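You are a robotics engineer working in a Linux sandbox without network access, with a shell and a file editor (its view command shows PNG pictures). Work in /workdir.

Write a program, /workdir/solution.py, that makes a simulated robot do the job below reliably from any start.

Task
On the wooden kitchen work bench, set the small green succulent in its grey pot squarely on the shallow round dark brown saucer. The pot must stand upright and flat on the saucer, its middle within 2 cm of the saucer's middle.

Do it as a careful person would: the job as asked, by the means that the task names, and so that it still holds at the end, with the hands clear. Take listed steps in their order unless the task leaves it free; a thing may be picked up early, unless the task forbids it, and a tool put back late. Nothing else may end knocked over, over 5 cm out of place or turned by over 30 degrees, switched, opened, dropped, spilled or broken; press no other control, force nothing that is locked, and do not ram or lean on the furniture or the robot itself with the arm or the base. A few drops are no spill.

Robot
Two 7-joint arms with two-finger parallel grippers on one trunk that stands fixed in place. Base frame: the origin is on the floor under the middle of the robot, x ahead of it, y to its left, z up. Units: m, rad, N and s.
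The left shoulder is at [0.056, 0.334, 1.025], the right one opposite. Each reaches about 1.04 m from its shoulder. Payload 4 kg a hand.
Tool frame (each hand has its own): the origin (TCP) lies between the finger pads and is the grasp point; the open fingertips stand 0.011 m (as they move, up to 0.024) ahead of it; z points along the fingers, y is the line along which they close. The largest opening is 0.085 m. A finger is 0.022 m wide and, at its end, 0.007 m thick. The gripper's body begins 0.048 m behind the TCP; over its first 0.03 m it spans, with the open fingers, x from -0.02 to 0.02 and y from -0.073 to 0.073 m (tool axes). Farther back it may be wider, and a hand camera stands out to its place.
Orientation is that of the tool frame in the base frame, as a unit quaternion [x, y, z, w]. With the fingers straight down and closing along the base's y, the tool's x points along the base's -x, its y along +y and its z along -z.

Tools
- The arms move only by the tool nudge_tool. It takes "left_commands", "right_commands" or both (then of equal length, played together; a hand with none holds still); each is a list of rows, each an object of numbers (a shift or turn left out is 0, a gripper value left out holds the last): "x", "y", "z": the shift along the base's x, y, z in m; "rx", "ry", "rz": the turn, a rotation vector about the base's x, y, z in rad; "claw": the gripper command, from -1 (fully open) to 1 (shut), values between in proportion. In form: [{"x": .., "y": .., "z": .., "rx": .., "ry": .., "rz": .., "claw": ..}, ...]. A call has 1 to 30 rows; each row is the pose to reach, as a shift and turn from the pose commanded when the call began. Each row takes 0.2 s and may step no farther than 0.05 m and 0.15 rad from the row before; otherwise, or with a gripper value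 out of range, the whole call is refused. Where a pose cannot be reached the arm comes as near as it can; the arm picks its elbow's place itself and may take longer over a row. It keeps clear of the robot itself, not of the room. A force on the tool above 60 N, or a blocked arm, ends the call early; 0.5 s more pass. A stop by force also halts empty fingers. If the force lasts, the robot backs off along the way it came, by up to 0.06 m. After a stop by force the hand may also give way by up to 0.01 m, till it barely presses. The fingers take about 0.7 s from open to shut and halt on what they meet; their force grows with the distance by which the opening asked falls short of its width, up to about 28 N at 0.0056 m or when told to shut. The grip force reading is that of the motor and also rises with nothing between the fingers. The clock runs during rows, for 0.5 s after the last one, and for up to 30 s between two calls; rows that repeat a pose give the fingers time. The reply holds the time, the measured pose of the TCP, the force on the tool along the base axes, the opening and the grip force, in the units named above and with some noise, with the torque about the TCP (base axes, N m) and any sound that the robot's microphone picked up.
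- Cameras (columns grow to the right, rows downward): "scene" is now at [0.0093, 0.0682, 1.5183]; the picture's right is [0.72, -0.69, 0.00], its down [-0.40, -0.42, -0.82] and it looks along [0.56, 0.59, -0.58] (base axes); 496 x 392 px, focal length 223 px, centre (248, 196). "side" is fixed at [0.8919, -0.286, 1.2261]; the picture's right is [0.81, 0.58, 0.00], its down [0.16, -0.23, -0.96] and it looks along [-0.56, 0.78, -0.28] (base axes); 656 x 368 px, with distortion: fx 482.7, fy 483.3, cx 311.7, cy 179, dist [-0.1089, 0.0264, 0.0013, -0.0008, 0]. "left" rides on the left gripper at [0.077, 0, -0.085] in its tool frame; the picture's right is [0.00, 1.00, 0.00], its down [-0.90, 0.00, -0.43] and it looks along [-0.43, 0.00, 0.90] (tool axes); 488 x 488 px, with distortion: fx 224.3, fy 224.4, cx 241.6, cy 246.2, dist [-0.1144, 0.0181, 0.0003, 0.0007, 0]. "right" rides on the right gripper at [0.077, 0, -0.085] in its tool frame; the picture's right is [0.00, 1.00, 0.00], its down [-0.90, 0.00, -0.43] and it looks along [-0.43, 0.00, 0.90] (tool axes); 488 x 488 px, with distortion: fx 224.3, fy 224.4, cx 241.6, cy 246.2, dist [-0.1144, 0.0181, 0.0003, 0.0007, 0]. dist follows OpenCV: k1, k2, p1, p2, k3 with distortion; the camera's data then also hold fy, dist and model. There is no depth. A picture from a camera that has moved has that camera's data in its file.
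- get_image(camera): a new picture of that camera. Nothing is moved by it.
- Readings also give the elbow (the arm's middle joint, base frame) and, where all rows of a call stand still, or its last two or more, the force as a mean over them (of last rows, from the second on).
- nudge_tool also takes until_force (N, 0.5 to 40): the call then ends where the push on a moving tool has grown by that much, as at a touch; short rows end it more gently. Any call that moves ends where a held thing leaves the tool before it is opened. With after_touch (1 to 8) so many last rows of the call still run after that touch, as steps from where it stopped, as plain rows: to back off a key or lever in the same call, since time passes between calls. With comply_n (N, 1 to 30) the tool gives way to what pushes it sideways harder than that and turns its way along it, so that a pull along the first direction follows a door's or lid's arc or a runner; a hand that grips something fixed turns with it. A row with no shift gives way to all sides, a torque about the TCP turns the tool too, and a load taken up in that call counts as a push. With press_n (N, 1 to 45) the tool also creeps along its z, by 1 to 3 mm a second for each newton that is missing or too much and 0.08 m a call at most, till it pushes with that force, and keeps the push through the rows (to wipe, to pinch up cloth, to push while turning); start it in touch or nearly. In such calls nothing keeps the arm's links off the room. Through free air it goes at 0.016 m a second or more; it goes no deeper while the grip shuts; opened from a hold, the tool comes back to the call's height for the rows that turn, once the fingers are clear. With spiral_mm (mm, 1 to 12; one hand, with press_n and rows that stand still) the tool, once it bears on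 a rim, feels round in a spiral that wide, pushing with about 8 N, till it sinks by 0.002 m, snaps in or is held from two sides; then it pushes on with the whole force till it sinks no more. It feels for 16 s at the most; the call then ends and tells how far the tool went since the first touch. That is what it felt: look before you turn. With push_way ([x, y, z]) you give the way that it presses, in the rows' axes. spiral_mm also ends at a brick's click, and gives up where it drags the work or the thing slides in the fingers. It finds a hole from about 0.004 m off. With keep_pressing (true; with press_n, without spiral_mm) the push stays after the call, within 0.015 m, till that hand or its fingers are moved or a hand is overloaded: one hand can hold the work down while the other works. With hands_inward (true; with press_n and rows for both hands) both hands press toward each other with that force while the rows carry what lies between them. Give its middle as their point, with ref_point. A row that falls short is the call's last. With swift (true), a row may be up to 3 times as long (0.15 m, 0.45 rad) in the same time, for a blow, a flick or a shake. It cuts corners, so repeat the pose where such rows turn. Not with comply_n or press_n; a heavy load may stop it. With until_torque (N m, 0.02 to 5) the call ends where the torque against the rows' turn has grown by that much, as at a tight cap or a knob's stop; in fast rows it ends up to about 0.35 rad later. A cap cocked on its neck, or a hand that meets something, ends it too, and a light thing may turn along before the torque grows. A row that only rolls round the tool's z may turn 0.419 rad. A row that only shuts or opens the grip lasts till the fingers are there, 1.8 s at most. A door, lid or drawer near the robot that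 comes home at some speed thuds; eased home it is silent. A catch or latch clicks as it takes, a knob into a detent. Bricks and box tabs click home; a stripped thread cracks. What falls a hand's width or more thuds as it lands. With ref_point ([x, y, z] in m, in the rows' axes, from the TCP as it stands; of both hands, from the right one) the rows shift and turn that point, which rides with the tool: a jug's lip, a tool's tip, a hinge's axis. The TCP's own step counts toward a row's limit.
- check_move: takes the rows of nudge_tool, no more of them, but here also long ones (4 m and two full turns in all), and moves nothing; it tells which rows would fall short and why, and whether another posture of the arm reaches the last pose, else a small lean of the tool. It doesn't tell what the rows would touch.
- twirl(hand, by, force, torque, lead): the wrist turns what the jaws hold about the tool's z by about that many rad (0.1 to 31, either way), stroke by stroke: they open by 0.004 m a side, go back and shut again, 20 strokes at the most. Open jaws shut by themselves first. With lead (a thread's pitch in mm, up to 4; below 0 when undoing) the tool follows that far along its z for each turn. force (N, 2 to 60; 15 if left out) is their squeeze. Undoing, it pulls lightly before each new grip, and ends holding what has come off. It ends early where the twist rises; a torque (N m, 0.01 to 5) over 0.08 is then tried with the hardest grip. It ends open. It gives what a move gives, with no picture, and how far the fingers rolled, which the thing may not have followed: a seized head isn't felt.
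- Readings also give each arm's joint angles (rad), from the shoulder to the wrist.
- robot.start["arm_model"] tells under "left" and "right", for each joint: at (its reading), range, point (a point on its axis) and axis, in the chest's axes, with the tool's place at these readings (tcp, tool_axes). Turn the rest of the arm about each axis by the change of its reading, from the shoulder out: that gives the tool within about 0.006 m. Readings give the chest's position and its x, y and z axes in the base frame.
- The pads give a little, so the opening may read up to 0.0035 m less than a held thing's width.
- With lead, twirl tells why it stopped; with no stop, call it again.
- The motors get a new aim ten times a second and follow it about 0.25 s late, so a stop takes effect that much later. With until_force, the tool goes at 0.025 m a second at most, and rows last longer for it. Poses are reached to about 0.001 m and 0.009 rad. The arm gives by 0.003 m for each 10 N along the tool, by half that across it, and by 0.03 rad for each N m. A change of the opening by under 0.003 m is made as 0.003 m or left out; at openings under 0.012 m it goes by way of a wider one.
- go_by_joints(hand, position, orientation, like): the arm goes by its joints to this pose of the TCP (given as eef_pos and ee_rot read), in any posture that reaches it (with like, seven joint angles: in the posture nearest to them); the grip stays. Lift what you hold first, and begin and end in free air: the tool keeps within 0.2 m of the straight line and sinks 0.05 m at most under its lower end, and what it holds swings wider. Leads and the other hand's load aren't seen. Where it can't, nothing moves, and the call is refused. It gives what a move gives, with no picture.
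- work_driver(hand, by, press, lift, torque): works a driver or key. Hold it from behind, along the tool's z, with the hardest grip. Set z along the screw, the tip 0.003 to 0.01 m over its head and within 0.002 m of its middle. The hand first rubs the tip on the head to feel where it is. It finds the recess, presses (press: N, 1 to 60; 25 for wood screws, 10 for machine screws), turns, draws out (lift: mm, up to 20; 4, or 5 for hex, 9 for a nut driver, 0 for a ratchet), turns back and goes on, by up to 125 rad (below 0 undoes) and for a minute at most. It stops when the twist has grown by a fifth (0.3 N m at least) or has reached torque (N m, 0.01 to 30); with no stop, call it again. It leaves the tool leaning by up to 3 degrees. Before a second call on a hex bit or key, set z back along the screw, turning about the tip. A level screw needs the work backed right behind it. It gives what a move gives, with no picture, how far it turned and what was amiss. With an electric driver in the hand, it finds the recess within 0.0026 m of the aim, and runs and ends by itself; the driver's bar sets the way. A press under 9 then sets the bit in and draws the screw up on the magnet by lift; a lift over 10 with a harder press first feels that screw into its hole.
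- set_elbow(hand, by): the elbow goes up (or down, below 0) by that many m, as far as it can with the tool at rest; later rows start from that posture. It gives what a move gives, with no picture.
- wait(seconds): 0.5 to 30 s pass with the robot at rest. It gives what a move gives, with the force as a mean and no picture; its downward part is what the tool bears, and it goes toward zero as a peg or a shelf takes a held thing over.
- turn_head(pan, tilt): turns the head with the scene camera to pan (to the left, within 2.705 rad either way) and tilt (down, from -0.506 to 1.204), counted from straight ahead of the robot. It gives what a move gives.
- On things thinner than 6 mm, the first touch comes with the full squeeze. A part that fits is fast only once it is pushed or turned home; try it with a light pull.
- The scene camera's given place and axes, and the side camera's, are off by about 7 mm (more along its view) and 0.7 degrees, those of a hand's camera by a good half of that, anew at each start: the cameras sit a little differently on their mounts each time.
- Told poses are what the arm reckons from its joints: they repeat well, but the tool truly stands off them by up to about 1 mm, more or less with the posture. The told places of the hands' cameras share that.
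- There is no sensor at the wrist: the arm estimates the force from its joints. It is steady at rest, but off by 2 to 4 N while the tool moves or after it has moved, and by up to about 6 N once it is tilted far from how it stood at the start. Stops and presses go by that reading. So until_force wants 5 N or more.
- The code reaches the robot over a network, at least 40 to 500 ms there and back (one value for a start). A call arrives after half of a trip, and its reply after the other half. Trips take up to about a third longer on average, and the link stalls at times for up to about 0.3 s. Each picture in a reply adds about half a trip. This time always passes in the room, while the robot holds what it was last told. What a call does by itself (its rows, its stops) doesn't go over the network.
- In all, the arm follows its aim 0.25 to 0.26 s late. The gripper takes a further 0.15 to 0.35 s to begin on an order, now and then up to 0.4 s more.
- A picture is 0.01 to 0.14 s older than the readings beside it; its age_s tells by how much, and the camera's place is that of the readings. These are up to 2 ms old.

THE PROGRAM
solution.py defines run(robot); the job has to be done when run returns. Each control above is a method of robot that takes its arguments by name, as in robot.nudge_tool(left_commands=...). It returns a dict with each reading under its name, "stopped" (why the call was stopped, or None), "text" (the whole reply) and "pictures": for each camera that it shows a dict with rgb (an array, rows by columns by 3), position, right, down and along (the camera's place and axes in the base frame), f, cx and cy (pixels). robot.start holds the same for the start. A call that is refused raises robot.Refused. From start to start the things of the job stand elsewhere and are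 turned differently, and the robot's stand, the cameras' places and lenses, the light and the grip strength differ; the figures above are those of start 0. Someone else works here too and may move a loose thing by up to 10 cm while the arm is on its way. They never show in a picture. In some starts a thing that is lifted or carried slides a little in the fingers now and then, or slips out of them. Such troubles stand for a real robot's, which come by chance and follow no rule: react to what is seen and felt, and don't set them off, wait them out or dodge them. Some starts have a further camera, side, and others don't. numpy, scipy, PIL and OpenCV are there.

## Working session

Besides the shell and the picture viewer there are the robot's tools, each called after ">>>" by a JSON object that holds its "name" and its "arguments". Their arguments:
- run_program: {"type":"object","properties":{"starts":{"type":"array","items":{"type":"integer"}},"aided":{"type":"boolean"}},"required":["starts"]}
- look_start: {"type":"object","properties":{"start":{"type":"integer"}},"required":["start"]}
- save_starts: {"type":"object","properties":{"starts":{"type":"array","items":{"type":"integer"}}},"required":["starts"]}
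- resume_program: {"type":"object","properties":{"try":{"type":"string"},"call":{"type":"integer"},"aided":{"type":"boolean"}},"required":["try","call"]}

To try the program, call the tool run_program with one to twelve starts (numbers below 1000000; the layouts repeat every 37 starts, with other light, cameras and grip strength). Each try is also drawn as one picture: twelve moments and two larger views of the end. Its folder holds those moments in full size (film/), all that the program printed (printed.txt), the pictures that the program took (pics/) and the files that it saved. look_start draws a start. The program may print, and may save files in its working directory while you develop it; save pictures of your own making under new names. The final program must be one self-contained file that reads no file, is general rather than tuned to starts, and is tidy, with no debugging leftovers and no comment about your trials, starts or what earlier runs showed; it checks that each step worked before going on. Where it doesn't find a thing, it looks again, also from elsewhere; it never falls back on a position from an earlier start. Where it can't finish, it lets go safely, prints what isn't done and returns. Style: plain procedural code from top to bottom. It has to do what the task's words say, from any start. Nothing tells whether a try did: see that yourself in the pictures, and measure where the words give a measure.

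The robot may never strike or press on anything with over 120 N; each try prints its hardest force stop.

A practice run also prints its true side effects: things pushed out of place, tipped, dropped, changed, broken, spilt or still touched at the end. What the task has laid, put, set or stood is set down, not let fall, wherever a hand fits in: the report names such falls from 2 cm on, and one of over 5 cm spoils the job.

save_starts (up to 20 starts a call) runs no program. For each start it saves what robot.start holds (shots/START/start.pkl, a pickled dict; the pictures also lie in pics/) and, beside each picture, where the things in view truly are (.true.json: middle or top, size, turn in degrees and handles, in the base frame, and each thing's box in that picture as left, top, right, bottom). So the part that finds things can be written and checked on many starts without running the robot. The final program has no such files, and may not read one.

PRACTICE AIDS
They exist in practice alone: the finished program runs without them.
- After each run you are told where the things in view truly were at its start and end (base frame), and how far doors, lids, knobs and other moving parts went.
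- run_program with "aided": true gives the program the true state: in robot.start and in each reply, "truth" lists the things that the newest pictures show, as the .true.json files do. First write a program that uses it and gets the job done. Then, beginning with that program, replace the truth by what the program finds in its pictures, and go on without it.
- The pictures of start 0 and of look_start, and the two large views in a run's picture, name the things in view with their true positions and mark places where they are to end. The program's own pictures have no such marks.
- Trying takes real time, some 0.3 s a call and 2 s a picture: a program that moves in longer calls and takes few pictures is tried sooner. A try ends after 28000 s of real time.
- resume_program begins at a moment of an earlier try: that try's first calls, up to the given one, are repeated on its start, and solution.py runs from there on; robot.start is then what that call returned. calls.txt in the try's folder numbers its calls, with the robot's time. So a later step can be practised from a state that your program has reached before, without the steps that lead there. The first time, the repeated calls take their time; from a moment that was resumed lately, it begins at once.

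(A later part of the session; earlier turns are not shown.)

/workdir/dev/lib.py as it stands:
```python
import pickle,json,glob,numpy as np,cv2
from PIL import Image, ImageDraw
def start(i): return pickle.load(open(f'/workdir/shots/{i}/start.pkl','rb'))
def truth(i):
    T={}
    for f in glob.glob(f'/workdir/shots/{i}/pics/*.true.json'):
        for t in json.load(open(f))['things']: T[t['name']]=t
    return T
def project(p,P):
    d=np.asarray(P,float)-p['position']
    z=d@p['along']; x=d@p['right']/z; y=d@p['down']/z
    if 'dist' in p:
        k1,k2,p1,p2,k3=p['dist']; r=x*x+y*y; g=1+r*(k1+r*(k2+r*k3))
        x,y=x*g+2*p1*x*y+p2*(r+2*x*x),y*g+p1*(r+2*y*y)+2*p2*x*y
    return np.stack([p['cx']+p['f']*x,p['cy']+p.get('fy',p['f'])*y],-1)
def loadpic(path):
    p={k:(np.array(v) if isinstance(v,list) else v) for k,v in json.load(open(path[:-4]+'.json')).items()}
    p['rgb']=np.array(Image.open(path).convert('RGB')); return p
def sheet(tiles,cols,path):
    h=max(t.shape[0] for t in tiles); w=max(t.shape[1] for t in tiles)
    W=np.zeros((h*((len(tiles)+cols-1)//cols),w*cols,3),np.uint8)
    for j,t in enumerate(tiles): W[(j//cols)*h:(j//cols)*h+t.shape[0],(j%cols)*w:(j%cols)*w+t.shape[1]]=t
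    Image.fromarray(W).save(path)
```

>>> {"name": "run_program", "arguments": {"starts": [0,1,3,9,12,13,17,18], "aided": true}}

```text
start 0: the program ran to its end; ended at 48 s after 29 calls; force stops 0; side effects: none; picture: runs/005_start0/film.png
truly, at the start (base frame, m): succulent middle [0.556, 0.826, 0.902], turned -104.0 degrees; small dish middle [0.57, 0.279, 0.86], turned 123.0 degrees; oil pot middle [0.74, 0.11, 0.868], turned 0.0 degrees; fourth bench drawer middle [0.615, -0.068, 0.704], slid to 0.0 (shut 0.0, open 0.4); sesame mortar middle [0.77, -0.06, 0.882], turned 0.0 degrees
truly, at the end (base frame, m): succulent middle [0.57, 0.279, 0.908], turned -98.0 degrees; small dish middle [0.57, 0.279, 0.86], turned 123.0 degrees; mug middle [0.729, 0.282, 0.895], turned 40.0 degrees; oil pot middle [0.74, 0.11, 0.868], turned 0.0 degrees; coffee mill crank middle [0.75, 0.317, 1.039], turned to 0.0 degrees (shut 0.0, open 360.0); coffee mill drawer middle [0.739, 0.38, 0.882], slid to -0.0 (shut 0.0, open 0.065); coffee mill hopper middle [0.75, 0.38, 0.969], turned -90.0 degrees; third bench drawer middle [0.615, 0.377, 0.704], slid to 0.0 (shut 0.0, open 0.4); coffee mill middle [0.75, 0.38, 0.898], turned -90.0 degrees; oil mop middle [0.81, 0.155, 0.904], turned 0.0 degrees; kitchen scale tare button middle [0.709, 0.51, 0.869], slid to -0.0 (shut 0.0, open 0.002); fourth bench drawer middle [0.615, -0.068, 0.704], slid to 0.0 (shut 0.0, open 0.4); sesame mortar middle [0.77, -0.06, 0.882], turned 0.0 degrees
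truly, parts that move: fourth bench drawer slides from 0 (shut) to 400 (open) mm: 0 at the start, 0 to 0 on the way, 0 at the end; second bench drawer slides from 0 (shut) to 400 (open) mm: 0 at the start, 0 to 0 on the way, 0 at the end; rice cooker cook button slides from 0 (shut) to 2 (open) mm: -0 at the start, -0 to -0 on the way, -0 at the end; kitchen scale tare button slides from 0 (shut) to 2 (open) mm: -0 at the start, -0 to -0 on the way, -0 at the end; rice cooker lid release button slides from 0 (shut) to 2 (open) mm: -0 at the start, -0 to -0 on the way, -0 at the end; rice cooker menu button slides from 0 (shut) to 2 (open) mm: -0 at the start, -0 to -0 on the way, -0 at the end; rice cooker cancel button slides from 0 (shut) to 2 (open) mm: -0 at the start, -0 to -0 on the way, -0 at the end; coffee mill drawer slides from 0 (shut) to 65 (open) mm: -0 at the start, -0 to -0 on the way, -0 at the end
sh ([0.57, 0.279, 0.86], 0) F [0.6, 1.2, -1.8] gap 0.0851 0.1  
yaw 27.0 33.0
[-1.44  0.3  -0.33  2.07  1.17 -0.6  -0.71] 0.00025762035269687156
lookout  t= 16.0 pot ([0.556, 0.826, 0.902], -104.0, 0, 0.85) rel [-1.297e+02  1.000e-01  1.814e+02] dish ([0.57, 0.279, 0.86], 0) F [0.9, 2.3, 0.9] gap 0.0851 0.0  
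[-1.415, 0.302, -0.307, 2.075, 1.152, -0.609, -0.707]
app0.11  t= 18.6 pot ([0.556, 0.826, 0.902], -104.0, 0, 0.85) rel [-8.500e+00  1.000e-01  1.325e+02] dish ([0.57, 0.279, 0.86], 0) F [2.2, 2.7, 1.6] gap 0.0851 0.1  
app0.035 t= 20.9 pot ([0.556, 0.826, 0.902], -104.0, 0, 0.85) rel [39.8 -0.7 53.9] dish ([0.57, 0.279, 0.86], 0) F [1.2, 1.9, 0.9] gap 0.0851 0.0  
in       t= 24.2 pot ([0.556, 0.826, 0.902], -104.0, 0, 0.85) rel [18.6  0.2 -1. ] dish ([0.57, 0.279, 0.86], 0) F [1.5, 2.6, 2.4] gap 0.0851 0.1  
[-1.121, 0.887, -0.173, 1.902, 0.623, -0.81, -0.103]
shut     t= 26.1 pot ([0.556, 0.826, 0.902], -104.0, 0, 0.85) rel [17.7 -0.1 -0.4] dish ([0.57, 0.279, 0.86], 0) F [1.9, 2.4, 1.9] gap 0.0816 27.7  
lift     t= 27.8 pot ([0.556, 0.827, 0.93], -104.0, 0, 0.877) rel [18.6  0.3 -0.9] dish ([0.57, 0.279, 0.86], 0) F [1.2, 3.4, 0.0] gap 0.0816 27.7  
carry    t= 34.3 pot ([0.566, 0.403, 0.93], -100.0, 0, 0.877) rel [17.8  0.  -1.3] dish ([0.57, 0.279, 0.86], 0) F [1.6, 2.7, -0.7] gap 0.0816 28.0  
hover    t= 36.8 pot ([0.57, 0.279, 0.93], -98.0, 1, 0.877) rel [18.2 -0.5 -0.5] dish ([0.57, 0.279, 0.86], 0) F [3.1, 3.9, -1.1] gap 0.0816 28.0  
[0.288, 0.827, -0.536, 2.217, -1.272, -1.508, 0.281]
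hover2   t= 37.8 pot ([0.57, 0.279, 0.93], -98.0, 0, 0.878) rel [17.7  0.1 -1.1] dish ([0.57, 0.279, 0.86], 0) F [3.0, 1.4, -1.9] gap 0.0816 27.5  
hoverS   t= 37.8 pot ([0.57, 0.279, 0.93], -98.0, 0, 0.878) rel [17.7  0.1 -1.1] dish ([0.57, 0.279, 0.86], 0) F [3.0, 1.4, -1.9] gap 0.0816 27.5  
down     t= 41.7 pot ([0.57, 0.279, 0.908], -98.0, 0, 0.856) rel [17.8 -0.2 -1. ] dish ([0.57, 0.279, 0.86], 0) F [1.5, 2.9, -1.3] gap 0.0816 27.6 stopped in row 14 (left hand): the force on the tool changed by as muc 
open     t= 43.3 pot ([0.57, 0.279, 0.908], -98.0, 0, 0.855) rel [17.6 -0.3 -1.1] dish ([0.57, 0.279, 0.86], 0) F [2.0, 3.6, 0.3] gap 0.0851 0.0  
out      t= 46.1 pot ([0.57, 0.279, 0.908], -98.0, 0, 0.855) rel [40.1 -0.3 55.1] dish ([0.57, 0.279, 0.86], 0) F [2.2, 2.9, 1.5] gap 0.0851 0.1  
out2     t= 47.8 pot ([0.57, 0.279, 0.908], -98.0, 0, 0.855) rel [3.100e+00 1.000e-01 1.233e+02] dish ([0.57, 0.279, 0.86], 0) F [2.1, 2.0, 2.2] gap 0.0851 0.0

start 1: the program ran to its end; ended at 54 s after 29 calls; force stops 0; side effects: none; picture: runs/005_start1/film.png
truly, at the start (base frame, m): succulent middle [0.534, 0.681, 0.902], turned -71.0 degrees; small dish middle [0.504, 0.409, 0.86], turned 29.0 degrees
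truly, at the end (base frame, m): succulent middle [0.504, 0.409, 0.908], turned -110.0 degrees; small dish middle [0.504, 0.409, 0.86], turned 29.0 degrees; kitchen scale tare button middle [0.709, 0.56, 0.869], slid to -0.0 (shut 0.0, open 0.002); third bench drawer middle [0.615, 0.427, 0.704], slid to 0.0 (shut 0.0, open 0.4); coffee mill drawer middle [0.739, 0.43, 0.882], slid to -0.0 (shut 0.0, open 0.065); coffee mill hopper middle [0.75, 0.43, 0.969], turned -90.0 degrees; mug middle [0.729, 0.332, 0.895], turned 40.0 degrees; coffee mill middle [0.75, 0.43, 0.898], turned -90.0 degrees; coffee mill crank middle [0.75, 0.367, 1.039], turned to 0.0 degrees (shut 0.0, open 360.0); kitchen scale middle [0.795, 0.615, 0.859], turned -90.0 degrees
truly, parts that move: kitchen scale tare button slides from 0 (shut) to 2 (open) mm: -0 at the start, -0 to -0 on the way, -0 at the end; second bench drawer slides from 0 (shut) to 400 (open) mm: 0 at the start, 0 to 0 on the way, 0 at the end; third bench drawer slides from 0 (shut) to 400 (open) mm: 0 at the start, 0 to 0 on the way, 0 at the end; coffee mill drawer slides from 0 (shut) to 65 (open) mm: -0 at the start, -0 to -0 on the way, -0 at the end; coffee mill crank turns from 0 (shut) to 360 (open) degrees: 0 at the start, 0 to 0 on the way, 0 at the end
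.504, 0.409, 0.86], 0) F [0.1, 1.9, -1.7] gap 0.0851 0.2  
yaw 3.0000000000000004 -36.0
[-1.61  0.3  -0.3   2.07  1.72 -1.04 -0.87] 2.4306480217310406e-05
lookout  t= 17.0 pot ([0.534, 0.681, 0.902], -71.0, 0, 0.85) rel [-129.1    0.9  182.8] dish ([0.504, 0.409, 0.86], 0) F [2.7, 3.9, 2.0] gap 0.0851 0.1  
[-1.604, 0.293, -0.286, 2.073, 1.717, -1.037, -0.873]
app0.11  t= 20.3 pot ([0.534, 0.681, 0.902], -71.0, 0, 0.85) rel [ -9.3  -1.  132.1] dish ([0.504, 0.409, 0.86], 0) F [3.5, 3.8, 3.4] gap 0.0851 0.2  
app0.035 t= 23.3 pot ([0.534, 0.681, 0.902], -71.0, 0, 0.85) rel [40.2  0.7 53.2] dish ([0.504, 0.409, 0.86], 0) F [1.7, 4.0, 1.0] gap 0.0851 0.2  
in       t= 27.3 pot ([0.534, 0.681, 0.902], -71.0, 0, 0.85) rel [17.5 -1.1 -0.3] dish ([0.504, 0.409, 0.86], 0) F [2.2, 3.5, 0.7] gap 0.0851 0.1  
[-1.295, 0.864, -0.307, 2.075, 1.122, -0.873, -0.099]
shut     t= 30.0 pot ([0.534, 0.681, 0.902], -71.0, 0, 0.85) rel [17.3 -0.1  0.2] dish ([0.504, 0.409, 0.86], 0) F [2.7, 3.8, 2.8] gap 0.0816 37.3  
lift     t= 32.3 pot ([0.535, 0.681, 0.929], -71.0, 0, 0.876) rel [17.9 -0.7  0.1] dish ([0.504, 0.409, 0.86], 0) F [3.7, 2.7, -5.0] gap 0.0816 37.6  
carry    t= 35.7 pot ([0.519, 0.534, 0.929], -92.0, 1, 0.876) rel [18.  -0.5  0.2] dish ([0.504, 0.409, 0.86], 0) F [2.3, 2.9, -3.3] gap 0.0816 37.8  
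hover    t= 38.8 pot ([0.505, 0.409, 0.93], -110.0, 0, 0.877) rel [17.5 -1.3  0. ] dish ([0.504, 0.409, 0.86], 0) F [2.4, 4.3, -2.4] gap 0.0816 37.5  
[-1.192, 0.778, -0.422, 2.258, 1.618, -0.892, -0.171]
hover2   t= 40.9 pot ([0.504, 0.409, 0.929], -111.0, 0, 0.876) rel [17.1 -1.5  0.1] dish ([0.504, 0.409, 0.86], 0) F [2.7, 3.2, -3.2] gap 0.0816 37.8  
hoverS   t= 40.9 pot ([0.504, 0.409, 0.929], -111.0, 0, 0.877) rel [17.1 -1.5  0.1] dish ([0.504, 0.409, 0.86], 0) F [2.7, 3.2, -3.2] gap 0.0816 37.8  
down     t= 45.9 pot ([0.504, 0.409, 0.908], -110.0, 0, 0.855) rel [17.5 -0.7 -0.1] dish ([0.504, 0.409, 0.86], 0) F [3.1, 0.9, 0.5] gap 0.0816 37.4 stopped in row 14 (left hand): the force on the tool changed by as muc 
open     t= 47.9 pot ([0.504, 0.409, 0.908], -110.0, 0, 0.855) rel [17.5 -0.8 -0.2] dish ([0.504, 0.409, 0.86], 0) F [3.1, 0.5, 0.7] gap 0.0851 0.0  
out      t= 50.9 pot ([0.504, 0.409, 0.908], -110.0, 0, 0.855) rel [39.9 -0.8 56. ] dish ([0.504, 0.409, 0.86], 0) F [3.2, 0.7, -1.2] gap 0.0851 0.0  
out2     t= 53.4 pot ([0.504, 0.409, 0.908], -110.0, 0, 0.855) rel [  3.3  -1.2 124.6] dish ([0.504, 0.409, 0.86], 0) F [2.4, 3.0, -1.6] gap 0.0851 0.1

start 3: the program ran to its end; ended at 56 s after 33 calls; force stops 0; side effects: kozara was pushed out of place; picture: runs/005_start3/film.png
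truly, at the start (base frame, m): succulent middle [0.472, 0.648, 0.902], turned 74.0 degrees; small dish middle [0.605, 0.464, 0.86], turned 76.0 degrees; coffee mill crank middle [0.75, 0.267, 1.039], turned to 0.0 degrees (shut 0.0, open 360.0); oil pot middle [0.74, 0.06, 0.868], turned 0.0 degrees
truly, at the end (base frame, m): succulent middle [0.618, 0.215, 0.902], turned 107.0 degrees; small dish middle [0.593, 0.129, 0.86], turned 51.0 degrees; mug middle [0.729, 0.232, 0.895], turned 41.0 degrees; oil pot middle [0.74, 0.06, 0.868], turned 0.0 degrees; coffee mill crank middle [0.759, 0.262, 1.039], turned to 0.1 degrees (shut 0.0, open 360.0); coffee mill hopper middle [0.755, 0.325, 0.969], turned -86.0 degrees; coffee mill drawer middle [0.743, 0.324, 0.882], slid to -0.0 (shut 0.0, open 0.065); coffee mill middle [0.755, 0.325, 0.898], turned -86.0 degrees; oil mop middle [0.81, 0.105, 0.904], turned 0.0 degrees; third bench drawer middle [0.615, 0.327, 0.704], slid to 0.0 (shut 0.0, open 0.4); kitchen scale tare button middle [0.709, 0.46, 0.869], slid to -0.0 (shut 0.0, open 0.002); sesame mortar middle [0.77, -0.11, 0.882], turned 0.0 degrees; fourth bench drawer middle [0.615, -0.118, 0.704], slid to 0.0 (shut 0.0, open 0.4); coffee bean cup middle [0.88, 0.36, 0.875], turned 0.0 degrees; takoyaki plate switch middle [0.885, -0.07, 0.88], slid to 0.0 (shut 0.0, open 0.01)
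truly, parts that move: coffee mill crank turns from 0 (shut) to 360 (open) degrees: 0 at the start, 0 to 0.1 on the way, 0.1 at the end; second bench drawer slides from 0 (shut) to 400 (open) mm: 0 at the start, 0 to 0 on the way, 0 at the end; kitchen scale tare button slides from 0 (shut) to 2 (open) mm: -0 at the start, -0 to -0 on the way, -0 at the end; third bench drawer slides from 0 (shut) to 400 (open) mm: 0 at the start, 0 to 0 on the way, 0 at the end; coffee mill drawer slides from 0 (shut) to 65 (open) mm: -0 at the start, -0 to -0 on the way, -0 at the end; rice cooker cook button slides from 0 (shut) to 2 (open) mm: -0 at the start, -0 to -0 on the way, -0 at the end; rice cooker lid release button slides from 0 (shut) to 2 (open) mm: -0 at the start, -0 to -0 on the way, -0 at the end; ice shaver crank turns from 0 (shut) to 360 (open) degrees: 0 at the start, 0 to 0 on the way, 0 at the end
-0.5, -1.5] gap 0.0853 0.1  
[-1.726, 0.29, -0.211, 2.07, 1.899, -1.262, -0.838]
app0.11  t= 21.1 pot ([0.472, 0.648, 0.902], 74.0, 0, 0.85) rel [ -9.8  -0.7 133. ] dish ([0.605, 0.464, 0.86], 0) F [2.9, 1.2, 0.9] gap 0.0853 0.1  
app0.035 t= 23.8 pot ([0.472, 0.648, 0.902], 74.0, 0, 0.85) rel [41.  -0.2 53.8] dish ([0.605, 0.464, 0.86], 0) F [2.8, 0.1, 0.7] gap 0.0853 0.0  
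in       t= 27.4 pot ([0.472, 0.648, 0.902], 74.0, 0, 0.85) rel [18.1  0.  -0.8] dish ([0.605, 0.464, 0.86], 0) F [3.6, -0.7, -2.3] gap 0.0853 0.0  
[-1.461, 0.859, -0.319, 2.162, 1.37, -0.922, -0.096]
shut     t= 29.9 pot ([0.472, 0.648, 0.903], 75.0, 0, 0.85) rel [18.6 -0.2 -0.9] dish ([0.605, 0.464, 0.86], 0) F [3.2, -0.3, -0.9] gap 0.0813 40.7  
lift     t= 32.0 pot ([0.473, 0.648, 0.908], 76.0, 0, 0.856) rel [-1.3 -0.3  8.3] dish ([0.605, 0.464, 0.86], 0) F [1.7, 1.3, -3.3] gap 0.0813 39.4  
carry    t= 34.4 pot ([0.534, 0.566, 0.909], 68.0, 0, 0.857) rel [-1.5 -0.9  8.7] dish ([0.605, 0.464, 0.86], 0) F [3.3, 1.6, -1.8] gap 0.0813 40.2  
hover    t= 37.2 pot ([0.605, 0.466, 0.909], 58.0, 0, 0.856) rel [-0.7 -1.   8.3] dish ([0.648, 0.389, 0.86], 0) F [-0.3, 3.5, -2.5] gap 0.0813 39.4  
hover    t= 39.5 pot ([0.651, 0.387, 0.907], 51.0, 3, 0.852) rel [-2.9  0.   8.9] dish ([0.645, 0.3, 0.86], 0) F [1.7, 3.2, -2.9] gap 0.0808 38.8  
hover    t= 44.0 pot ([0.646, 0.301, 0.907], 107.0, 3, 0.852) rel [-3.  -0.3  9.7] dish ([0.62, 0.215, 0.86], 0) F [3.4, 0.9, -5.5] gap 0.0808 38.5  
[0.386, 0.761, -0.134, 2.112, -1.108, -1.131, 0.305]
hover2   t= 46.1 pot ([0.62, 0.216, 0.906], 108.0, 3, 0.851) rel [-3.  -0.4 10.2] dish ([0.593, 0.129, 0.86], 0) F [2.7, -1.1, -3.8] gap 0.0808 39.0  
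hoverS   t= 46.1 pot ([0.62, 0.215, 0.907], 108.0, 3, 0.852) rel [-2.3  0.5  9.3] dish ([0.593, 0.129, 0.86], 0) F [2.7, -1.1, -3.8] gap 0.0808 39.0  
down     t= 48.7 pot ([0.62, 0.215, 0.904], 108.0, 3, 0.849) rel [-3.2  0.2  8.9] dish ([0.593, 0.129, 0.86], 0) F [3.1, 1.7, 0.2] gap 0.0808 38.3 stopped in row 5 (left hand): the force on the tool changed by as much 
open     t= 50.3 pot ([0.618, 0.215, 0.902], 107.0, 0, 0.85) rel [-5.7 -0.8  8.1] dish ([0.593, 0.129, 0.86], 0) F [2.2, 1.6, 1.0] gap 0.0853 0.1  
out      t= 53.3 pot ([0.618, 0.215, 0.902], 107.0, 0, 0.85) rel [17.5 -1.  64.1] dish ([0.593, 0.129, 0.86], 0) F [1.5, 0.5, 0.2] gap 0.0853 0.0  
out2     t= 55.4 pot ([0.618, 0.215, 0.902], 107.0, 0, 0.85) rel [-19.6  -0.4 132.8] dish ([0.593, 0.129, 0.86], 0) F [0.9, 0.3, 0.4] gap 0.0853 0.0

start 9: the program ran to its end; ended at 48 s after 29 calls; force stops 0; side effects: none; picture: runs/005_start9/film.png
truly, at the start (base frame, m): succulent middle [1.008, 0.21, 0.902], turned 41.0 degrees; small dish middle [0.726, -0.17, 0.86], turned 133.0 degrees
truly, at the end (base frame, m): succulent middle [0.726, -0.171, 0.908], turned 11.0 degrees; small dish middle [0.726, -0.171, 0.86], turned 133.0 degrees; third bench drawer middle [0.773, -0.239, 0.704], slid to 0.0 (shut 0.0, open 0.4); mug middle [0.786, -0.387, 0.895], turned -5.0 degrees; coffee mill drawer middle [0.862, -0.324, 0.882], slid to -0.0 (shut 0.0, open 0.065); kitchen scale tare button middle [0.933, -0.211, 0.869], slid to -0.0 (shut 0.0, open 0.002); coffee mill hopper middle [0.87, -0.332, 0.969], turned -135.0 degrees; coffee mill middle [0.87, -0.332, 0.898], turned -135.0 degrees; coffee mill crank middle [0.825, -0.377, 1.039], turned to 0.0 degrees (shut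 0.0, open 360.0); egg steamer switch middle [0.327, -0.936, 0.91], slid to 0.0 (shut 0.0, open 0.01); oil pot middle [0.672, -0.516, 0.868], turned -45.0 degrees; kitchen scale middle [1.032, -0.233, 0.859], turned -135.0 degrees
truly, parts that move: second bench drawer slides from 0 (shut) to 400 (open) mm: 0 at the start, 0 to 0 on the way, 0 at the end; kitchen scale tare button slides from 0 (shut) to 2 (open) mm: -0 at the start, -0 to -0 on the way, -0 at the end; rice cooker lid release button slides from 0 (shut) to 2 (open) mm: -0 at the start, -0 to -0 on the way, -0 at the end; rice cooker cook button slides from 0 (shut) to 2 (open) mm: -0 at the start, -0 to -0 on the way, -0 at the end; rice cooker menu button slides from 0 (shut) to 2 (open) mm: -0 at the start, -0 to -0 on the way, -0 at the end; rice cooker cancel button slides from 0 (shut) to 2 (open) mm: -0 at the start, -0 to -0 on the way, -0 at the end; coffee mill drawer slides from 0 (shut) to 65 (open) mm: -0 at the start, -0 to -0 on the way, -0 at the end; third bench drawer slides from 0 (shut) to 400 (open) mm: 0 at the start, 0 to 0 on the way, 0 at the end
ish ([0.726, -0.17, 0.86], 0) F [1.8, -1.8, 0.0] gap 0.0852 0.0  
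yaw -6.000000000000001 -36.0
[ 0.17  0.69  0.06  1.35 -0.06 -0.09  0.01] 6.61632114866897e-05
lookout  t= 16.2 pot ([1.008, 0.21, 0.902], 41.0, 0, 0.85) rel [-129.6    1.3  181. ] dish ([0.726, -0.17, 0.86], 0) F [2.8, 1.4, -0.5] gap 0.0852 0.0  
[0.155, 0.693, 0.031, 1.351, -0.182, -0.091, 0.159]
app0.11  t= 18.9 pot ([1.008, 0.21, 0.902], 41.0, 0, 0.85) rel [-8.200e+00 -1.000e-01  1.329e+02] dish ([0.726, -0.17, 0.86], 0) F [2.7, -0.3, -1.0] gap 0.0852 0.0  
app0.035 t= 21.2 pot ([1.008, 0.21, 0.902], 41.0, 0, 0.85) rel [40.2  0.2 54.2] dish ([0.726, -0.17, 0.86], 0) F [1.7, 0.2, -0.4] gap 0.0852 0.1  
in       t= 24.5 pot ([1.008, 0.21, 0.902], 41.0, 0, 0.85) rel [18.1 -0.4 -0.3] dish ([0.726, -0.17, 0.86], 0) F [3.0, 0.8, -1.7] gap 0.0852 0.2  
[0.131, 1.225, -0.005, 0.906, -0.136, -0.182, 0.131]
shut     t= 26.5 pot ([1.008, 0.21, 0.902], 41.0, 0, 0.85) rel [18.1 -0.2 -0.3] dish ([0.726, -0.17, 0.86], 0) F [3.0, 0.5, -1.5] gap 0.082 24.2  
lift     t= 28.2 pot ([1.009, 0.21, 0.93], 42.0, 0, 0.878) rel [17.5 -0.4 -0.4] dish ([0.726, -0.17, 0.86], 0) F [3.2, 0.0, -4.1] gap 0.082 23.7  
carry    t= 33.8 pot ([0.801, -0.069, 0.93], 19.0, 0, 0.877) rel [18.8 -0.5 -0.9] dish ([0.726, -0.17, 0.86], 0) F [3.4, 0.9, -3.1] gap 0.082 23.8  
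hover    t= 36.3 pot ([0.726, -0.17, 0.93], 11.0, 0, 0.877) rel [18.5 -0.5 -0.6] dish ([0.726, -0.17, 0.86], 0) F [1.5, -0.5, -3.9] gap 0.082 23.6  
[0.562, 0.955, -0.155, 1.511, -0.141, -0.518, 0.232]
hover2   t= 37.4 pot ([0.726, -0.17, 0.93], 11.0, 0, 0.878) rel [18.2 -0.2 -0.6] dish ([0.726, -0.17, 0.86], 0) F [1.6, -0.5, -4.1] gap 0.082 24.0  
hoverS   t= 37.4 pot ([0.726, -0.17, 0.93], 11.0, 0, 0.878) rel [18.2 -0.2 -0.6] dish ([0.726, -0.17, 0.86], 0) F [1.6, -0.5, -4.1] gap 0.082 24.0  
down     t= 41.7 pot ([0.726, -0.171, 0.908], 11.0, 0, 0.855) rel [18.4  0.3 -0.7] dish ([0.726, -0.171, 0.86], 0) F [2.1, -0.9, 0.7] gap 0.082 24.2 stopped in row 16 (left hand): the force on the tool changed by as muc 
open     t= 43.3 pot ([0.726, -0.171, 0.908], 11.0, 0, 0.855) rel [18.5  0.3 -0.7] dish ([0.726, -0.171, 0.86], 0) F [1.7, -1.1, 0.6] gap 0.0852 0.1  
out      t= 46.0 pot ([0.726, -0.171, 0.908], 11.0, 0, 0.855) rel [40.8  0.1 55.4] dish ([0.726, -0.171, 0.86], 0) F [1.4, -1.5, -1.2] gap 0.0852 0.0  
out2     t= 47.7 pot ([0.726, -0.171, 0.908], 11.0, 0, 0.855) rel [  5.5   1.1 123.5] dish ([0.726, -0.171, 0.86], 0) F [1.1, -0.2, -1.2] gap 0.0852 0.0

start 12: the program crashed; ended at 41 s after 20 calls; force stops 0; side effects: succulent is still touched; picture: runs/005_start12/film.png
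truly, at the start (base frame, m): succulent middle [0.441, 0.492, 0.902], turned -119.0 degrees; small dish middle [0.511, 0.336, 0.86], turned 73.0 degrees; kitchen scale tare button middle [0.709, 0.51, 0.869], slid to -0.0 (shut 0.0, open 0.002); coffee mill hopper middle [0.75, 0.38, 0.969], turned -90.0 degrees; oil pot middle [0.74, 0.11, 0.868], turned 0.0 degrees; coffee mill crank middle [0.75, 0.317, 1.039], turned to 0.0 degrees (shut 0.0, open 360.0)
truly, at the end (base frame, m): succulent middle [0.455, 0.461, 0.903], turned -103.0 degrees; small dish middle [0.511, 0.336, 0.86], turned 73.0 degrees; kitchen scale tare button middle [0.709, 0.51, 0.869], slid to -0.0 (shut 0.0, open 0.002); third bench drawer middle [0.615, 0.377, 0.704], slid to 0.0 (shut 0.0, open 0.4); coffee mill drawer middle [0.739, 0.38, 0.882], slid to -0.0 (shut 0.0, open 0.065); coffee mill hopper middle [0.75, 0.38, 0.969], turned -90.0 degrees; coffee mill middle [0.75, 0.38, 0.898], turned -90.0 degrees; mug middle [0.729, 0.282, 0.895], turned 40.0 degrees; coffee mill crank middle [0.75, 0.317, 1.039], turned to 0.0 degrees (shut 0.0, open 360.0); kitchen scale middle [0.795, 0.565, 0.859], turned -90.0 degrees; teapot middle [0.731, 0.796, 0.887], turned 150.0 degrees; coffee bean cup middle [0.88, 0.41, 0.875], turned 0.0 degrees; second bench drawer middle [0.615, 0.822, 0.704], slid to 0.0 (shut 0.0, open 0.4)
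truly, parts that move: kitchen scale tare button slides from 0 (shut) to 2 (open) mm: -0 at the start, -0 to -0 on the way, -0 at the end; coffee mill crank turns from 0 (shut) to 360 (open) degrees: 0 at the start, 0 to 0 on the way, 0 at the end; third bench drawer slides from 0 (shut) to 400 (open) mm: 0 at the start, 0 to 0 on the way, 0 at the end; coffee mill drawer slides from 0 (shut) to 65 (open) mm: -0 at the start, -0 to -0 on the way, -0 at the end; second bench drawer slides from 0 (shut) to 400 (open) mm: 0 at the start, 0 to 0 on the way, 0 at the end
parked
survey   t=  7.5 pot ([0.441, 0.492, 0.902], -119.0, 0, 0.85) rel [ -67.3 -375.4  277.7] dish ([0.511, 0.336, 0.86], 0) F [-1.0, 1.1, 0.7] gap 0.0852 0.0  
yaw -29.999999999999996 45.0
[-1.73  0.36 -0.31  1.98  2.19 -1.51 -0.78] 1.6461240185401025e-05
lookout  t= 19.9 pot ([0.441, 0.492, 0.902], -119.0, 0, 0.85) rel [-1.287e+02  1.000e-01  1.824e+02] dish ([0.511, 0.336, 0.86], 0) F [1.2, -4.0, -0.7] gap 0.0852 0.0  
[-1.695, 0.344, -0.257, 1.99, 2.185, -1.525, -0.768]
app0.11  t= 23.2 pot ([0.441, 0.492, 0.902], -119.0, 0, 0.85) rel [ -9.3  -0.2 132.7] dish ([0.511, 0.336, 0.86], 0) F [-1.9, -2.5, 0.8] gap 0.0852 0.1  
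app0.035 t= 26.2 pot ([0.441, 0.492, 0.902], -119.0, 0, 0.85) rel [39.9 -0.4 53.9] dish ([0.511, 0.336, 0.86], 0) F [0.5, -1.9, 0.9] gap 0.0852 0.1  
in       t= 30.1 pot ([0.441, 0.492, 0.902], -119.0, 0, 0.85) rel [18.5  0.5 -0.8] dish ([0.511, 0.336, 0.86], 0) F [0.1, -3.0, -2.0] gap 0.0852 0.1  
[-1.452, 0.862, -0.37, 2.229, 1.817, -0.93, -0.155]
shut     t= 32.8 pot ([0.441, 0.492, 0.902], -119.0, 0, 0.85) rel [18.3  0.4 -0.4] dish ([0.511, 0.336, 0.86], 0) F [-1.4, -3.7, -1.6] gap 0.0832 34.8  
lift     t= 35.4 pot ([0.441, 0.492, 0.903], -118.0, 0, 0.85) rel [-7.5  0.5  9.5] dish ([0.511, 0.336, 0.86], 0) F [-0.6, -2.2, 0.4] gap 0.0828 23.0  
carry    t= 38.0 pot ([0.454, 0.461, 0.903], -103.0, 1, 0.85) rel [-8.1  0.5  8.8] dish ([0.511, 0.336, 0.86], 0) F [-0.4, -2.4, 0.7] gap 0.0824 34.6  SHORT
hover    t= 40.0 pot ([0.455, 0.461, 0.903], -103.0, 1, 0.85) rel [-7.9  0.1  9.2] dish ([0.511, 0.336, 0.86], 0) F [-0.4, -3.1, 1.1] gap 0.0824 34.9  SHORT
Traceback (most recent call last):
  File "solution.py", line 112, in run
    r=robot.nudge_tool(left_commands=rows_to(r,'left',ps)); note('hover' if s1==1 else 'carry',r)
Refused: row 1 steps farther than a row can; nothing moved

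start 13: the program ran to its end; ended at 48 s after 29 calls; force stops 0; side effects: none; picture: runs/005_start13/film.png
truly, at the start (base frame, m): succulent middle [0.822, -0.085, 0.902], turned -15.0 degrees; small dish middle [0.637, -0.167, 0.86], turned -81.0 degrees; coffee mill crank middle [0.79, -0.341, 1.039], turned to 0.0 degrees (shut 0.0, open 360.0); oil pot middle [0.637, -0.481, 0.868], turned -45.0 degrees; mug middle [0.751, -0.351, 0.895], turned -5.0 degrees; oil mop middle [0.718, -0.498, 0.904], turned -45.0 degrees; sesame mortar middle [0.538, -0.622, 0.882], turned -45.0 degrees; coffee mill hopper middle [0.835, -0.297, 0.969], turned -135.0 degrees; coffee mill drawer middle [0.827, -0.289, 0.882], slid to -0.0 (shut 0.0, open 0.065); coffee mill middle [0.835, -0.297, 0.898], turned -135.0 degrees; fourth bench drawer middle [0.423, -0.518, 0.704], slid to 0.0 (shut 0.0, open 0.4)
truly, at the end (base frame, m): succulent middle [0.637, -0.167, 0.908], turned -27.0 degrees; small dish middle [0.637, -0.167, 0.86], turned -81.0 degrees; mug middle [0.751, -0.351, 0.895], turned -5.0 degrees; third bench drawer middle [0.737, -0.203, 0.704], slid to 0.0 (shut 0.0, open 0.4); coffee mill drawer middle [0.827, -0.289, 0.882], slid to -0.0 (shut 0.0, open 0.065); coffee mill hopper middle [0.835, -0.297, 0.969], turned -135.0 degrees; coffee mill crank middle [0.79, -0.341, 1.039], turned to 0.0 degrees (shut 0.0, open 360.0); coffee mill middle [0.835, -0.297, 0.898], turned -135.0 degrees; kitchen scale tare button middle [0.897, -0.176, 0.869], slid to -0.0 (shut 0.0, open 0.002); egg steamer switch middle [0.292, -0.9, 0.91], slid to 0.0 (shut 0.0, open 0.01); oil pot middle [0.637, -0.481, 0.868], turned -45.0 degrees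; egg steamer cover middle [0.365, -0.973, 0.992], turned -135.0 degrees; oil mop middle [0.718, -0.498, 0.904], turned -45.0 degrees
truly, parts that move: coffee mill crank turns from 0 (shut) to 360 (open) degrees: 0 at the start, 0 to 0 on the way, 0 at the end; coffee mill drawer slides from 0 (shut) to 65 (open) mm: -0 at the start, -0 to -0 on the way, -0 at the end; fourth bench drawer slides from 0 (shut) to 400 (open) mm: 0 at the start, 0 to 0 on the way, 0 at the end; kitchen scale tare button slides from 0 (shut) to 2 (open) mm: -0 at the start, -0 to -0 on the way, -0 at the end; third bench drawer slides from 0 (shut) to 400 (open) mm: 0 at the start, 0 to 0 on the way, 0 at the end; second bench drawer slides from 0 (shut) to 400 (open) mm: 0 at the start, 0 to 0 on the way, 0 at the end; egg steamer switch slides from 0 (shut) to 10 (open) mm: 0 at the start, 0 to 0 on the way, 0 at the end
6], 0) F [1.5, -1.1, -0.6] gap 0.0852 0.1  
yaw -27.0 -39.0
[ 0.56  0.51  0.07  1.69 -0.09 -0.25  0.04] 6.447854583057776e-05
lookout  t= 16.0 pot ([0.822, -0.085, 0.902], -15.0, 0, 0.85) rel [-129.5    0.   181.3] dish ([0.637, -0.167, 0.86], 0) F [0.8, -0.6, -2.0] gap 0.0852 0.1  
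[0.56, 0.513, 0.059, 1.689, -0.086, -0.25, 0.044]
app0.11  t= 19.0 pot ([0.822, -0.085, 0.902], -15.0, 0, 0.85) rel [ -9.3  -0.4 133.3] dish ([0.637, -0.167, 0.86], 0) F [1.9, -0.7, -1.3] gap 0.0852 0.1  
app0.035 t= 21.6 pot ([0.822, -0.085, 0.902], -15.0, 0, 0.85) rel [40.4  0.5 53.6] dish ([0.637, -0.167, 0.86], 0) F [0.8, -0.4, -1.6] gap 0.0852 0.1  
in       t= 25.2 pot ([0.822, -0.085, 0.902], -15.0, 0, 0.85) rel [18.2  0.5 -0.6] dish ([0.637, -0.167, 0.86], 0) F [0.8, -1.1, -1.6] gap 0.0852 0.0  
[0.524, 1.047, 0.028, 1.363, -0.056, -0.457, 0.016]
shut     t= 27.6 pot ([0.822, -0.085, 0.902], -15.0, 0, 0.85) rel [17.7  0.4 -0.7] dish ([0.637, -0.167, 0.86], 0) F [0.7, -1.2, -2.8] gap 0.0833 28.9  
lift     t= 29.6 pot ([0.821, -0.085, 0.93], -15.0, 0, 0.877) rel [17.4  0.1 -1.5] dish ([0.637, -0.167, 0.86], 0) F [1.2, -1.1, -5.3] gap 0.0833 28.7  
carry    t= 31.8 pot ([0.751, -0.116, 0.93], -19.0, 0, 0.877) rel [18.5 -0.7 -1.4] dish ([0.637, -0.167, 0.86], 0) F [1.1, -1.5, -4.6] gap 0.0833 29.1  
hover    t= 34.7 pot ([0.637, -0.166, 0.93], -27.0, 0, 0.877) rel [17.7 -0.3 -1.4] dish ([0.637, -0.167, 0.86], 0) F [1.4, -0.1, -5.2] gap 0.0833 28.8  
[0.702, 0.848, -0.033, 1.784, -0.072, -0.677, 0.061]
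hover2   t= 36.1 pot ([0.637, -0.167, 0.93], -27.0, 0, 0.878) rel [17.6 -0.1 -1.7] dish ([0.637, -0.167, 0.86], 0) F [0.1, -0.3, -4.6] gap 0.0833 28.4  
hoverS   t= 36.1 pot ([0.637, -0.167, 0.93], -27.0, 0, 0.878) rel [17.6 -0.1 -1.7] dish ([0.637, -0.167, 0.86], 0) F [0.1, -0.3, -4.6] gap 0.0833 28.4  
down     t= 40.8 pot ([0.637, -0.167, 0.908], -27.0, 0, 0.855) rel [17.9 -0.  -1.3] dish ([0.637, -0.167, 0.86], 0) F [2.3, -0.8, -1.4] gap 0.0833 28.5 stopped in row 15 (left hand): the force on the tool changed by as muc 
open     t= 42.8 pot ([0.637, -0.167, 0.908], -27.0, 0, 0.855) rel [17.9 -0.  -1.4] dish ([0.637, -0.167, 0.86], 0) F [2.4, -0.8, -1.5] gap 0.0852 0.0  
out      t= 45.5 pot ([0.637, -0.167, 0.908], -27.0, 0, 0.855) rel [40.   0.  54.6] dish ([0.637, -0.167, 0.86], 0) F [0.5, -1.9, 0.2] gap 0.0852 0.0  
out2     t= 47.5 pot ([0.637, -0.167, 0.908], -27.0, 0, 0.855) rel [  4.5   0.8 123.4] dish ([0.637, -0.167, 0.86], 0) F [1.9, 0.1, -2.0] gap 0.0852 0.0

start 17: the program ran to its end; ended at 42 s after 33 calls; force stops 0; side effects: succulent tipped; succulent on the floor; kozara was pushed out of place; succulent was dropped, not set down; picture: runs/005_start17/film.png
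truly, at the start (base frame, m): succulent middle [0.649, 0.803, 0.902], turned -40.0 degrees; small dish middle [0.561, 0.282, 0.86], turned 119.0 degrees
truly, at the end (base frame, m): succulent middle [0.389, 0.404, 0.044], turned 3.0 degrees; small dish middle [0.081, 0.184, 0.056], turned 84.0 degrees
truly, parts that move: kitchen scale tare button slides from 0 (shut) to 2 (open) mm: -0 at the start, -0 to -0 on the way, -0 at the end; second bench drawer slides from 0 (shut) to 400 (open) mm: 0 at the start, 0 to 0 on the way, 0 at the end; rice cooker cook button slides from 0 (shut) to 2 (open) mm: -0 at the start, -0 to -0 on the way, -0 at the end; rice cooker lid release button slides from 0 (shut) to 2 (open) mm: -0 at the start, -0 to -0 on the way, -0 at the end; rice cooker menu button slides from 0 (shut) to 2 (open) mm: -0 at the start, -0 to -0 on the way, -0 at the end; rice cooker cancel button slides from 0 (shut) to 2 (open) mm: -0 at the start, -0 to -0 on the way, -0 at the end; third bench drawer slides from 0 (shut) to 400 (open) mm: 0 at the start, 0 to 0 on the way, 0 at the end; coffee mill drawer slides from 0 (shut) to 65 (open) mm: -0 at the start, -0 to -0 on the way, -0 at the end
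 0) F [0.2, 2.0, -0.9] gap 0.0853 0.2  
[-0.764, 0.304, -0.037, 2.044, 0.229, -0.398, -0.162]
app0.11  t= 16.2 pot ([0.649, 0.803, 0.902], -40.0, 0, 0.85) rel [ -8.7   0.2 133.1] dish ([0.561, 0.282, 0.86], 0) F [2.1, 0.7, 0.4] gap 0.0853 0.1  
app0.035 t= 18.3 pot ([0.649, 0.803, 0.902], -40.0, 0, 0.85) rel [39.9 -0.9 54. ] dish ([0.561, 0.282, 0.86], 0) F [2.4, 1.7, 0.1] gap 0.0853 0.1  
in       t= 21.4 pot ([0.649, 0.803, 0.902], -40.0, 0, 0.85) rel [17.1  0.7 -1.3] dish ([0.561, 0.282, 0.86], 0) F [0.7, 0.7, -0.7] gap 0.0853 0.1  
[-0.712, 0.899, -0.002, 1.799, 0.108, -0.744, -0.047]
shut     t= 23.1 pot ([0.649, 0.803, 0.903], -40.0, 0, 0.85) rel [17.7  1.8 -1.1] dish ([0.561, 0.282, 0.86], 0) F [0.4, 3.7, 1.7] gap 0.0813 41.2  
lift     t= 24.6 pot ([0.65, 0.801, 0.928], -41.0, 0, 0.876) rel [16.8  0.9 -0.8] dish ([0.561, 0.282, 0.86], 0) F [1.2, 2.8, -3.8] gap 0.0813 40.8  
carry    t= 30.4 pot ([0.592, 0.414, 0.903], -34.0, 0, 0.85) rel [-5.  -0.  21.9] dish ([0.561, 0.282, 0.86], 0) F [1.5, 5.7, 4.2] gap 0.0791 40.3  
hover    t= 32.7 pot ([0.572, 0.292, 0.903], -35.0, 0, 0.85) rel [-5.1  0.2 21.8] dish ([0.545, 0.206, 0.86], 0) F [1.7, 9.5, 10.2] gap 0.0788 39.9  
hover    t= 34.5 pot ([0.558, 0.213, 0.903], -41.0, 0, 0.85) rel [-5.2  0.2 21.7] dish ([0.512, 0.136, 0.86], 0) F [4.8, 10.1, 14.6] gap 0.0788 40.1  
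hover    t= 36.3 pot ([0.525, 0.138, 0.903], -50.0, 0, 0.85) rel [-4.9  0.5 22. ] dish ([0.059, 0.163, 0.087], 55) F [5.6, 9.1, 18.8] gap 0.0788 39.5  
[0.724, 0.782, -0.408, 2.232, -1.368, -1.433, 0.23]
hover2   t= 38.7 pot ([0.291, 0.147, 0.893], -49.0, 8, 0.833) rel [-1.   0.2 25.8] dish ([0.081, 0.184, 0.056], 0) F [2.2, 0.5, -4.0] gap 0.078 34.2  SHORT
hoverS   t= 38.7 pot ([0.291, 0.147, 0.893], -49.0, 8, 0.833) rel [-1.   0.2 25.8] dish ([0.081, 0.184, 0.056], 0) F [2.2, 0.5, -4.0] gap 0.078 34.2  SHORT
down     t= 39.6 pot ([0.291, 0.147, 0.893], -49.0, 8, 0.833) rel [-1.3 -0.  26.1] dish ([0.081, 0.184, 0.056], 0) F [2.0, 0.1, -4.3] gap 0.078 34.5  SHORT
open     t= 40.7 pot ([0.226, 0.18, 0.057], 20.0, 51, -0.014) rel [-789.7  -57.7  308.5] dish ([0.081, 0.184, 0.056], 0) F [0.9, 1.0, -1.6] gap 0.0853 0.2  
out      t= 41.4 pot ([0.274, 0.35, 0.044], -141.0, 79, -0.017) rel [-762.1 -205.5  401.9] dish ([0.081, 0.184, 0.056], 0) F [0.9, 1.1, -1.6] gap 0.0853 0.0  SHORT
out2     t= 42.4 pot ([0.385, 0.403, 0.044], 3.0, 79, -0.022) rel [-713.9 -223.8  513.3] dish ([0.081, 0.184, 0.056], 0) F [0.9, 1.2, -1.6] gap 0.0853 0.0  SHORT

start 18: the program ran to its end; ended at 46 s after 31 calls; force stops 0; side effects: none; picture: runs/005_start18/film.png
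truly, at the start (base frame, m): succulent middle [0.807, 0.26, 0.902], turned 1.0 degrees; small dish middle [0.795, -0.212, 0.86], turned -86.0 degrees
truly, at the end (base frame, m): succulent middle [0.796, -0.212, 0.908], turned -28.0 degrees; small dish middle [0.796, -0.212, 0.86], turned -86.0 degrees; kitchen scale tare button middle [0.959, -0.09, 0.869], slid to -0.0 (shut 0.0, open 0.002); coffee mill drawer middle [0.989, -0.22, 0.882], slid to -0.0 (shut 0.0, open 0.065); third bench drawer middle [0.865, -0.223, 0.704], slid to 0.0 (shut 0.0, open 0.4); coffee mill hopper middle [1.0, -0.22, 0.969], turned -90.0 degrees; coffee mill middle [1.0, -0.22, 0.898], turned -90.0 degrees; mug middle [0.979, -0.318, 0.895], turned 40.0 degrees; coffee mill crank middle [1.0, -0.283, 1.039], turned to 0.0 degrees (shut 0.0, open 360.0); kitchen scale middle [1.045, -0.035, 0.859], turned -90.0 degrees; teapot middle [0.981, 0.196, 0.887], turned 150.0 degrees; coffee bean cup middle [1.13, -0.19, 0.875], turned 0.0 degrees
truly, parts that move: living room light switch turns from -5 (shut) to 5 (open) degrees: 5 at the start, 5 to 5 on the way, 5 at the end; door phone street door button slides from 0 (shut) to 2 (open) mm: -0 at the start, -0 to -0 on the way, -0 at the end; rice cooker cook button slides from 0 (shut) to 2 (open) mm: -0 at the start, -0 to -0 on the way, -0 at the end; rice cooker lid release button slides from 0 (shut) to 2 (open) mm: -0 at the start, -0 to -0 on the way, -0 at the end; rice cooker menu button slides from 0 (shut) to 2 (open) mm: -0 at the start, -0 to -0 on the way, -0 at the end; second bench drawer slides from 0 (shut) to 400 (open) mm: 0 at the start, 0 to 0 on the way, 0 at the end; rice cooker cancel button slides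 from 0 (shut) to 2 (open) mm: -0 at the start, -0 to -0 on the way, -0 at the end; kitchen scale tare button slides from 0 (shut) to 2 (open) mm: -0 at the start, -0 to -0 on the way, -0 at the end
16.3 pot ([0.807, 0.26, 0.902], 1.0, 0, 0.85) rel [-128.5   -0.6  181.7] dish ([0.795, -0.212, 0.86], 0) F [-3.2, 0.4, 0.2] gap 0.0852 0.1  
[0.045, 0.293, -0.044, 2.063, 0.024, -0.4, -0.007]
app0.11  t= 18.7 pot ([0.807, 0.26, 0.902], 1.0, 0, 0.85) rel [ -9.3  -0.2 133.5] dish ([0.795, -0.212, 0.86], 0) F [-2.8, 0.6, 0.7] gap 0.0852 0.1  
app0.035 t= 20.8 pot ([0.79, 0.171, 0.902], 2.0, 0, 0.85) rel [36.9 90.4 45.3] dish ([0.795, -0.212, 0.86], 0) F [-2.8, 0.9, 0.7] gap 0.0852 0.0  
app0.035 t= 22.9 pot ([0.79, 0.171, 0.902], 2.0, 0, 0.85) rel [39.9  0.6 54.6] dish ([0.795, -0.212, 0.86], 0) F [-2.2, 0.4, 0.4] gap 0.0852 0.0  
in       t= 25.9 pot ([0.79, 0.171, 0.902], 2.0, 0, 0.85) rel [18.6 -0.1 -0.8] dish ([0.795, -0.212, 0.86], 0) F [-3.3, 1.2, 0.7] gap 0.0852 0.0  
[0.295, 0.895, 0.016, 1.824, -0.237, -0.771, 0.089]
shut     t= 27.8 pot ([0.79, 0.171, 0.902], 2.0, 0, 0.85) rel [18.6  0.2 -0.3] dish ([0.795, -0.212, 0.86], 0) F [-3.5, 1.9, 0.3] gap 0.0828 20.7  
lift     t= 29.4 pot ([0.791, 0.17, 0.931], 2.0, 0, 0.879) rel [18.9  0.4 -0.1] dish ([0.795, -0.212, 0.86], 0) F [-3.1, 0.5, -3.2] gap 0.0828 21.4  
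carry    t= 33.5 pot ([0.795, -0.087, 0.93], -18.0, 1, 0.877) rel [19.2 -0.1 -0.5] dish ([0.795, -0.212, 0.86], 0) F [-2.2, 0.5, -2.4] gap 0.0828 20.6  
hover    t= 35.8 pot ([0.795, -0.214, 0.931], -27.0, 0, 0.878) rel [19.4  0.1 -0.4] dish ([0.795, -0.212, 0.86], 0) F [-2.6, 0.4, -2.2] gap 0.0828 20.3  
[0.607, 1.087, -0.075, 1.141, -0.168, -0.274, 0.22]
hover2   t= 36.6 pot ([0.795, -0.211, 0.931], -28.0, 0, 0.879) rel [18.7 -0.4 -0. ] dish ([0.795, -0.212, 0.86], 0) F [-2.4, 0.5, -1.1] gap 0.0828 20.8  
hoverS   t= 36.6 pot ([0.795, -0.211, 0.932], -28.0, 0, 0.879) rel [19.7 -0.4 -0.4] dish ([0.795, -0.212, 0.86], 0) F [-2.4, 0.5, -1.1] gap 0.0828 20.8  
down     t= 40.9 pot ([0.796, -0.212, 0.908], -28.0, 0, 0.855) rel [19.1  0.1  0.2] dish ([0.796, -0.212, 0.86], 0) F [-3.0, 0.1, 1.0] gap 0.0828 20.6 stopped in row 16 (left hand): the force on the tool changed by as muc 
open     t= 42.3 pot ([0.796, -0.212, 0.908], -28.0, 0, 0.855) rel [19.  -0.1  0.2] dish ([0.796, -0.212, 0.86], 0) F [-3.3, -0.2, 0.6] gap 0.0852 0.1  
out      t= 44.9 pot ([0.796, -0.212, 0.908], -28.0, 0, 0.855) rel [41.7  0.3 55.6] dish ([0.796, -0.212, 0.86], 0) F [-2.8, -0.5, 0.8] gap 0.0852 0.1  
out2     t= 46.3 pot ([0.796, -0.212, 0.908], -28.0, 0, 0.855) rel [ 5.400e+00 -1.000e-01  1.248e+02] dish ([0.796, -0.212, 0.86], 0) F [-2.7, -0.4, 0.6] gap 0.0852 0.0
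```

```bash
cd /workdir; ls runs/005_start0; cat > /tmp/a.py <<'E'
import sys; sys.path.insert(0,'/workdir/dev')
from lib import *
L=pickle.load(open('runs/005_start9/log.pkl','rb'))
g={e['tag']:e for e in L}
tiles=[]
for tag in ('app0.035','hover2'):
    im=g[tag]['pic']['rgb'][90:]
    im=(255*(im/255.)**0.55).astype(np.uint8)
    im=cv2.resize(im,None,fx=2,fy=2,interpolation=cv2.INTER_CUBIC); tiles.append(im)
sheet(tiles,2,'/tmp/a.png')
E
python3 /tmp/a.py
```

```text
calls.txt
film
film.png
log.pkl
pics
printed.txt
solution.py
```

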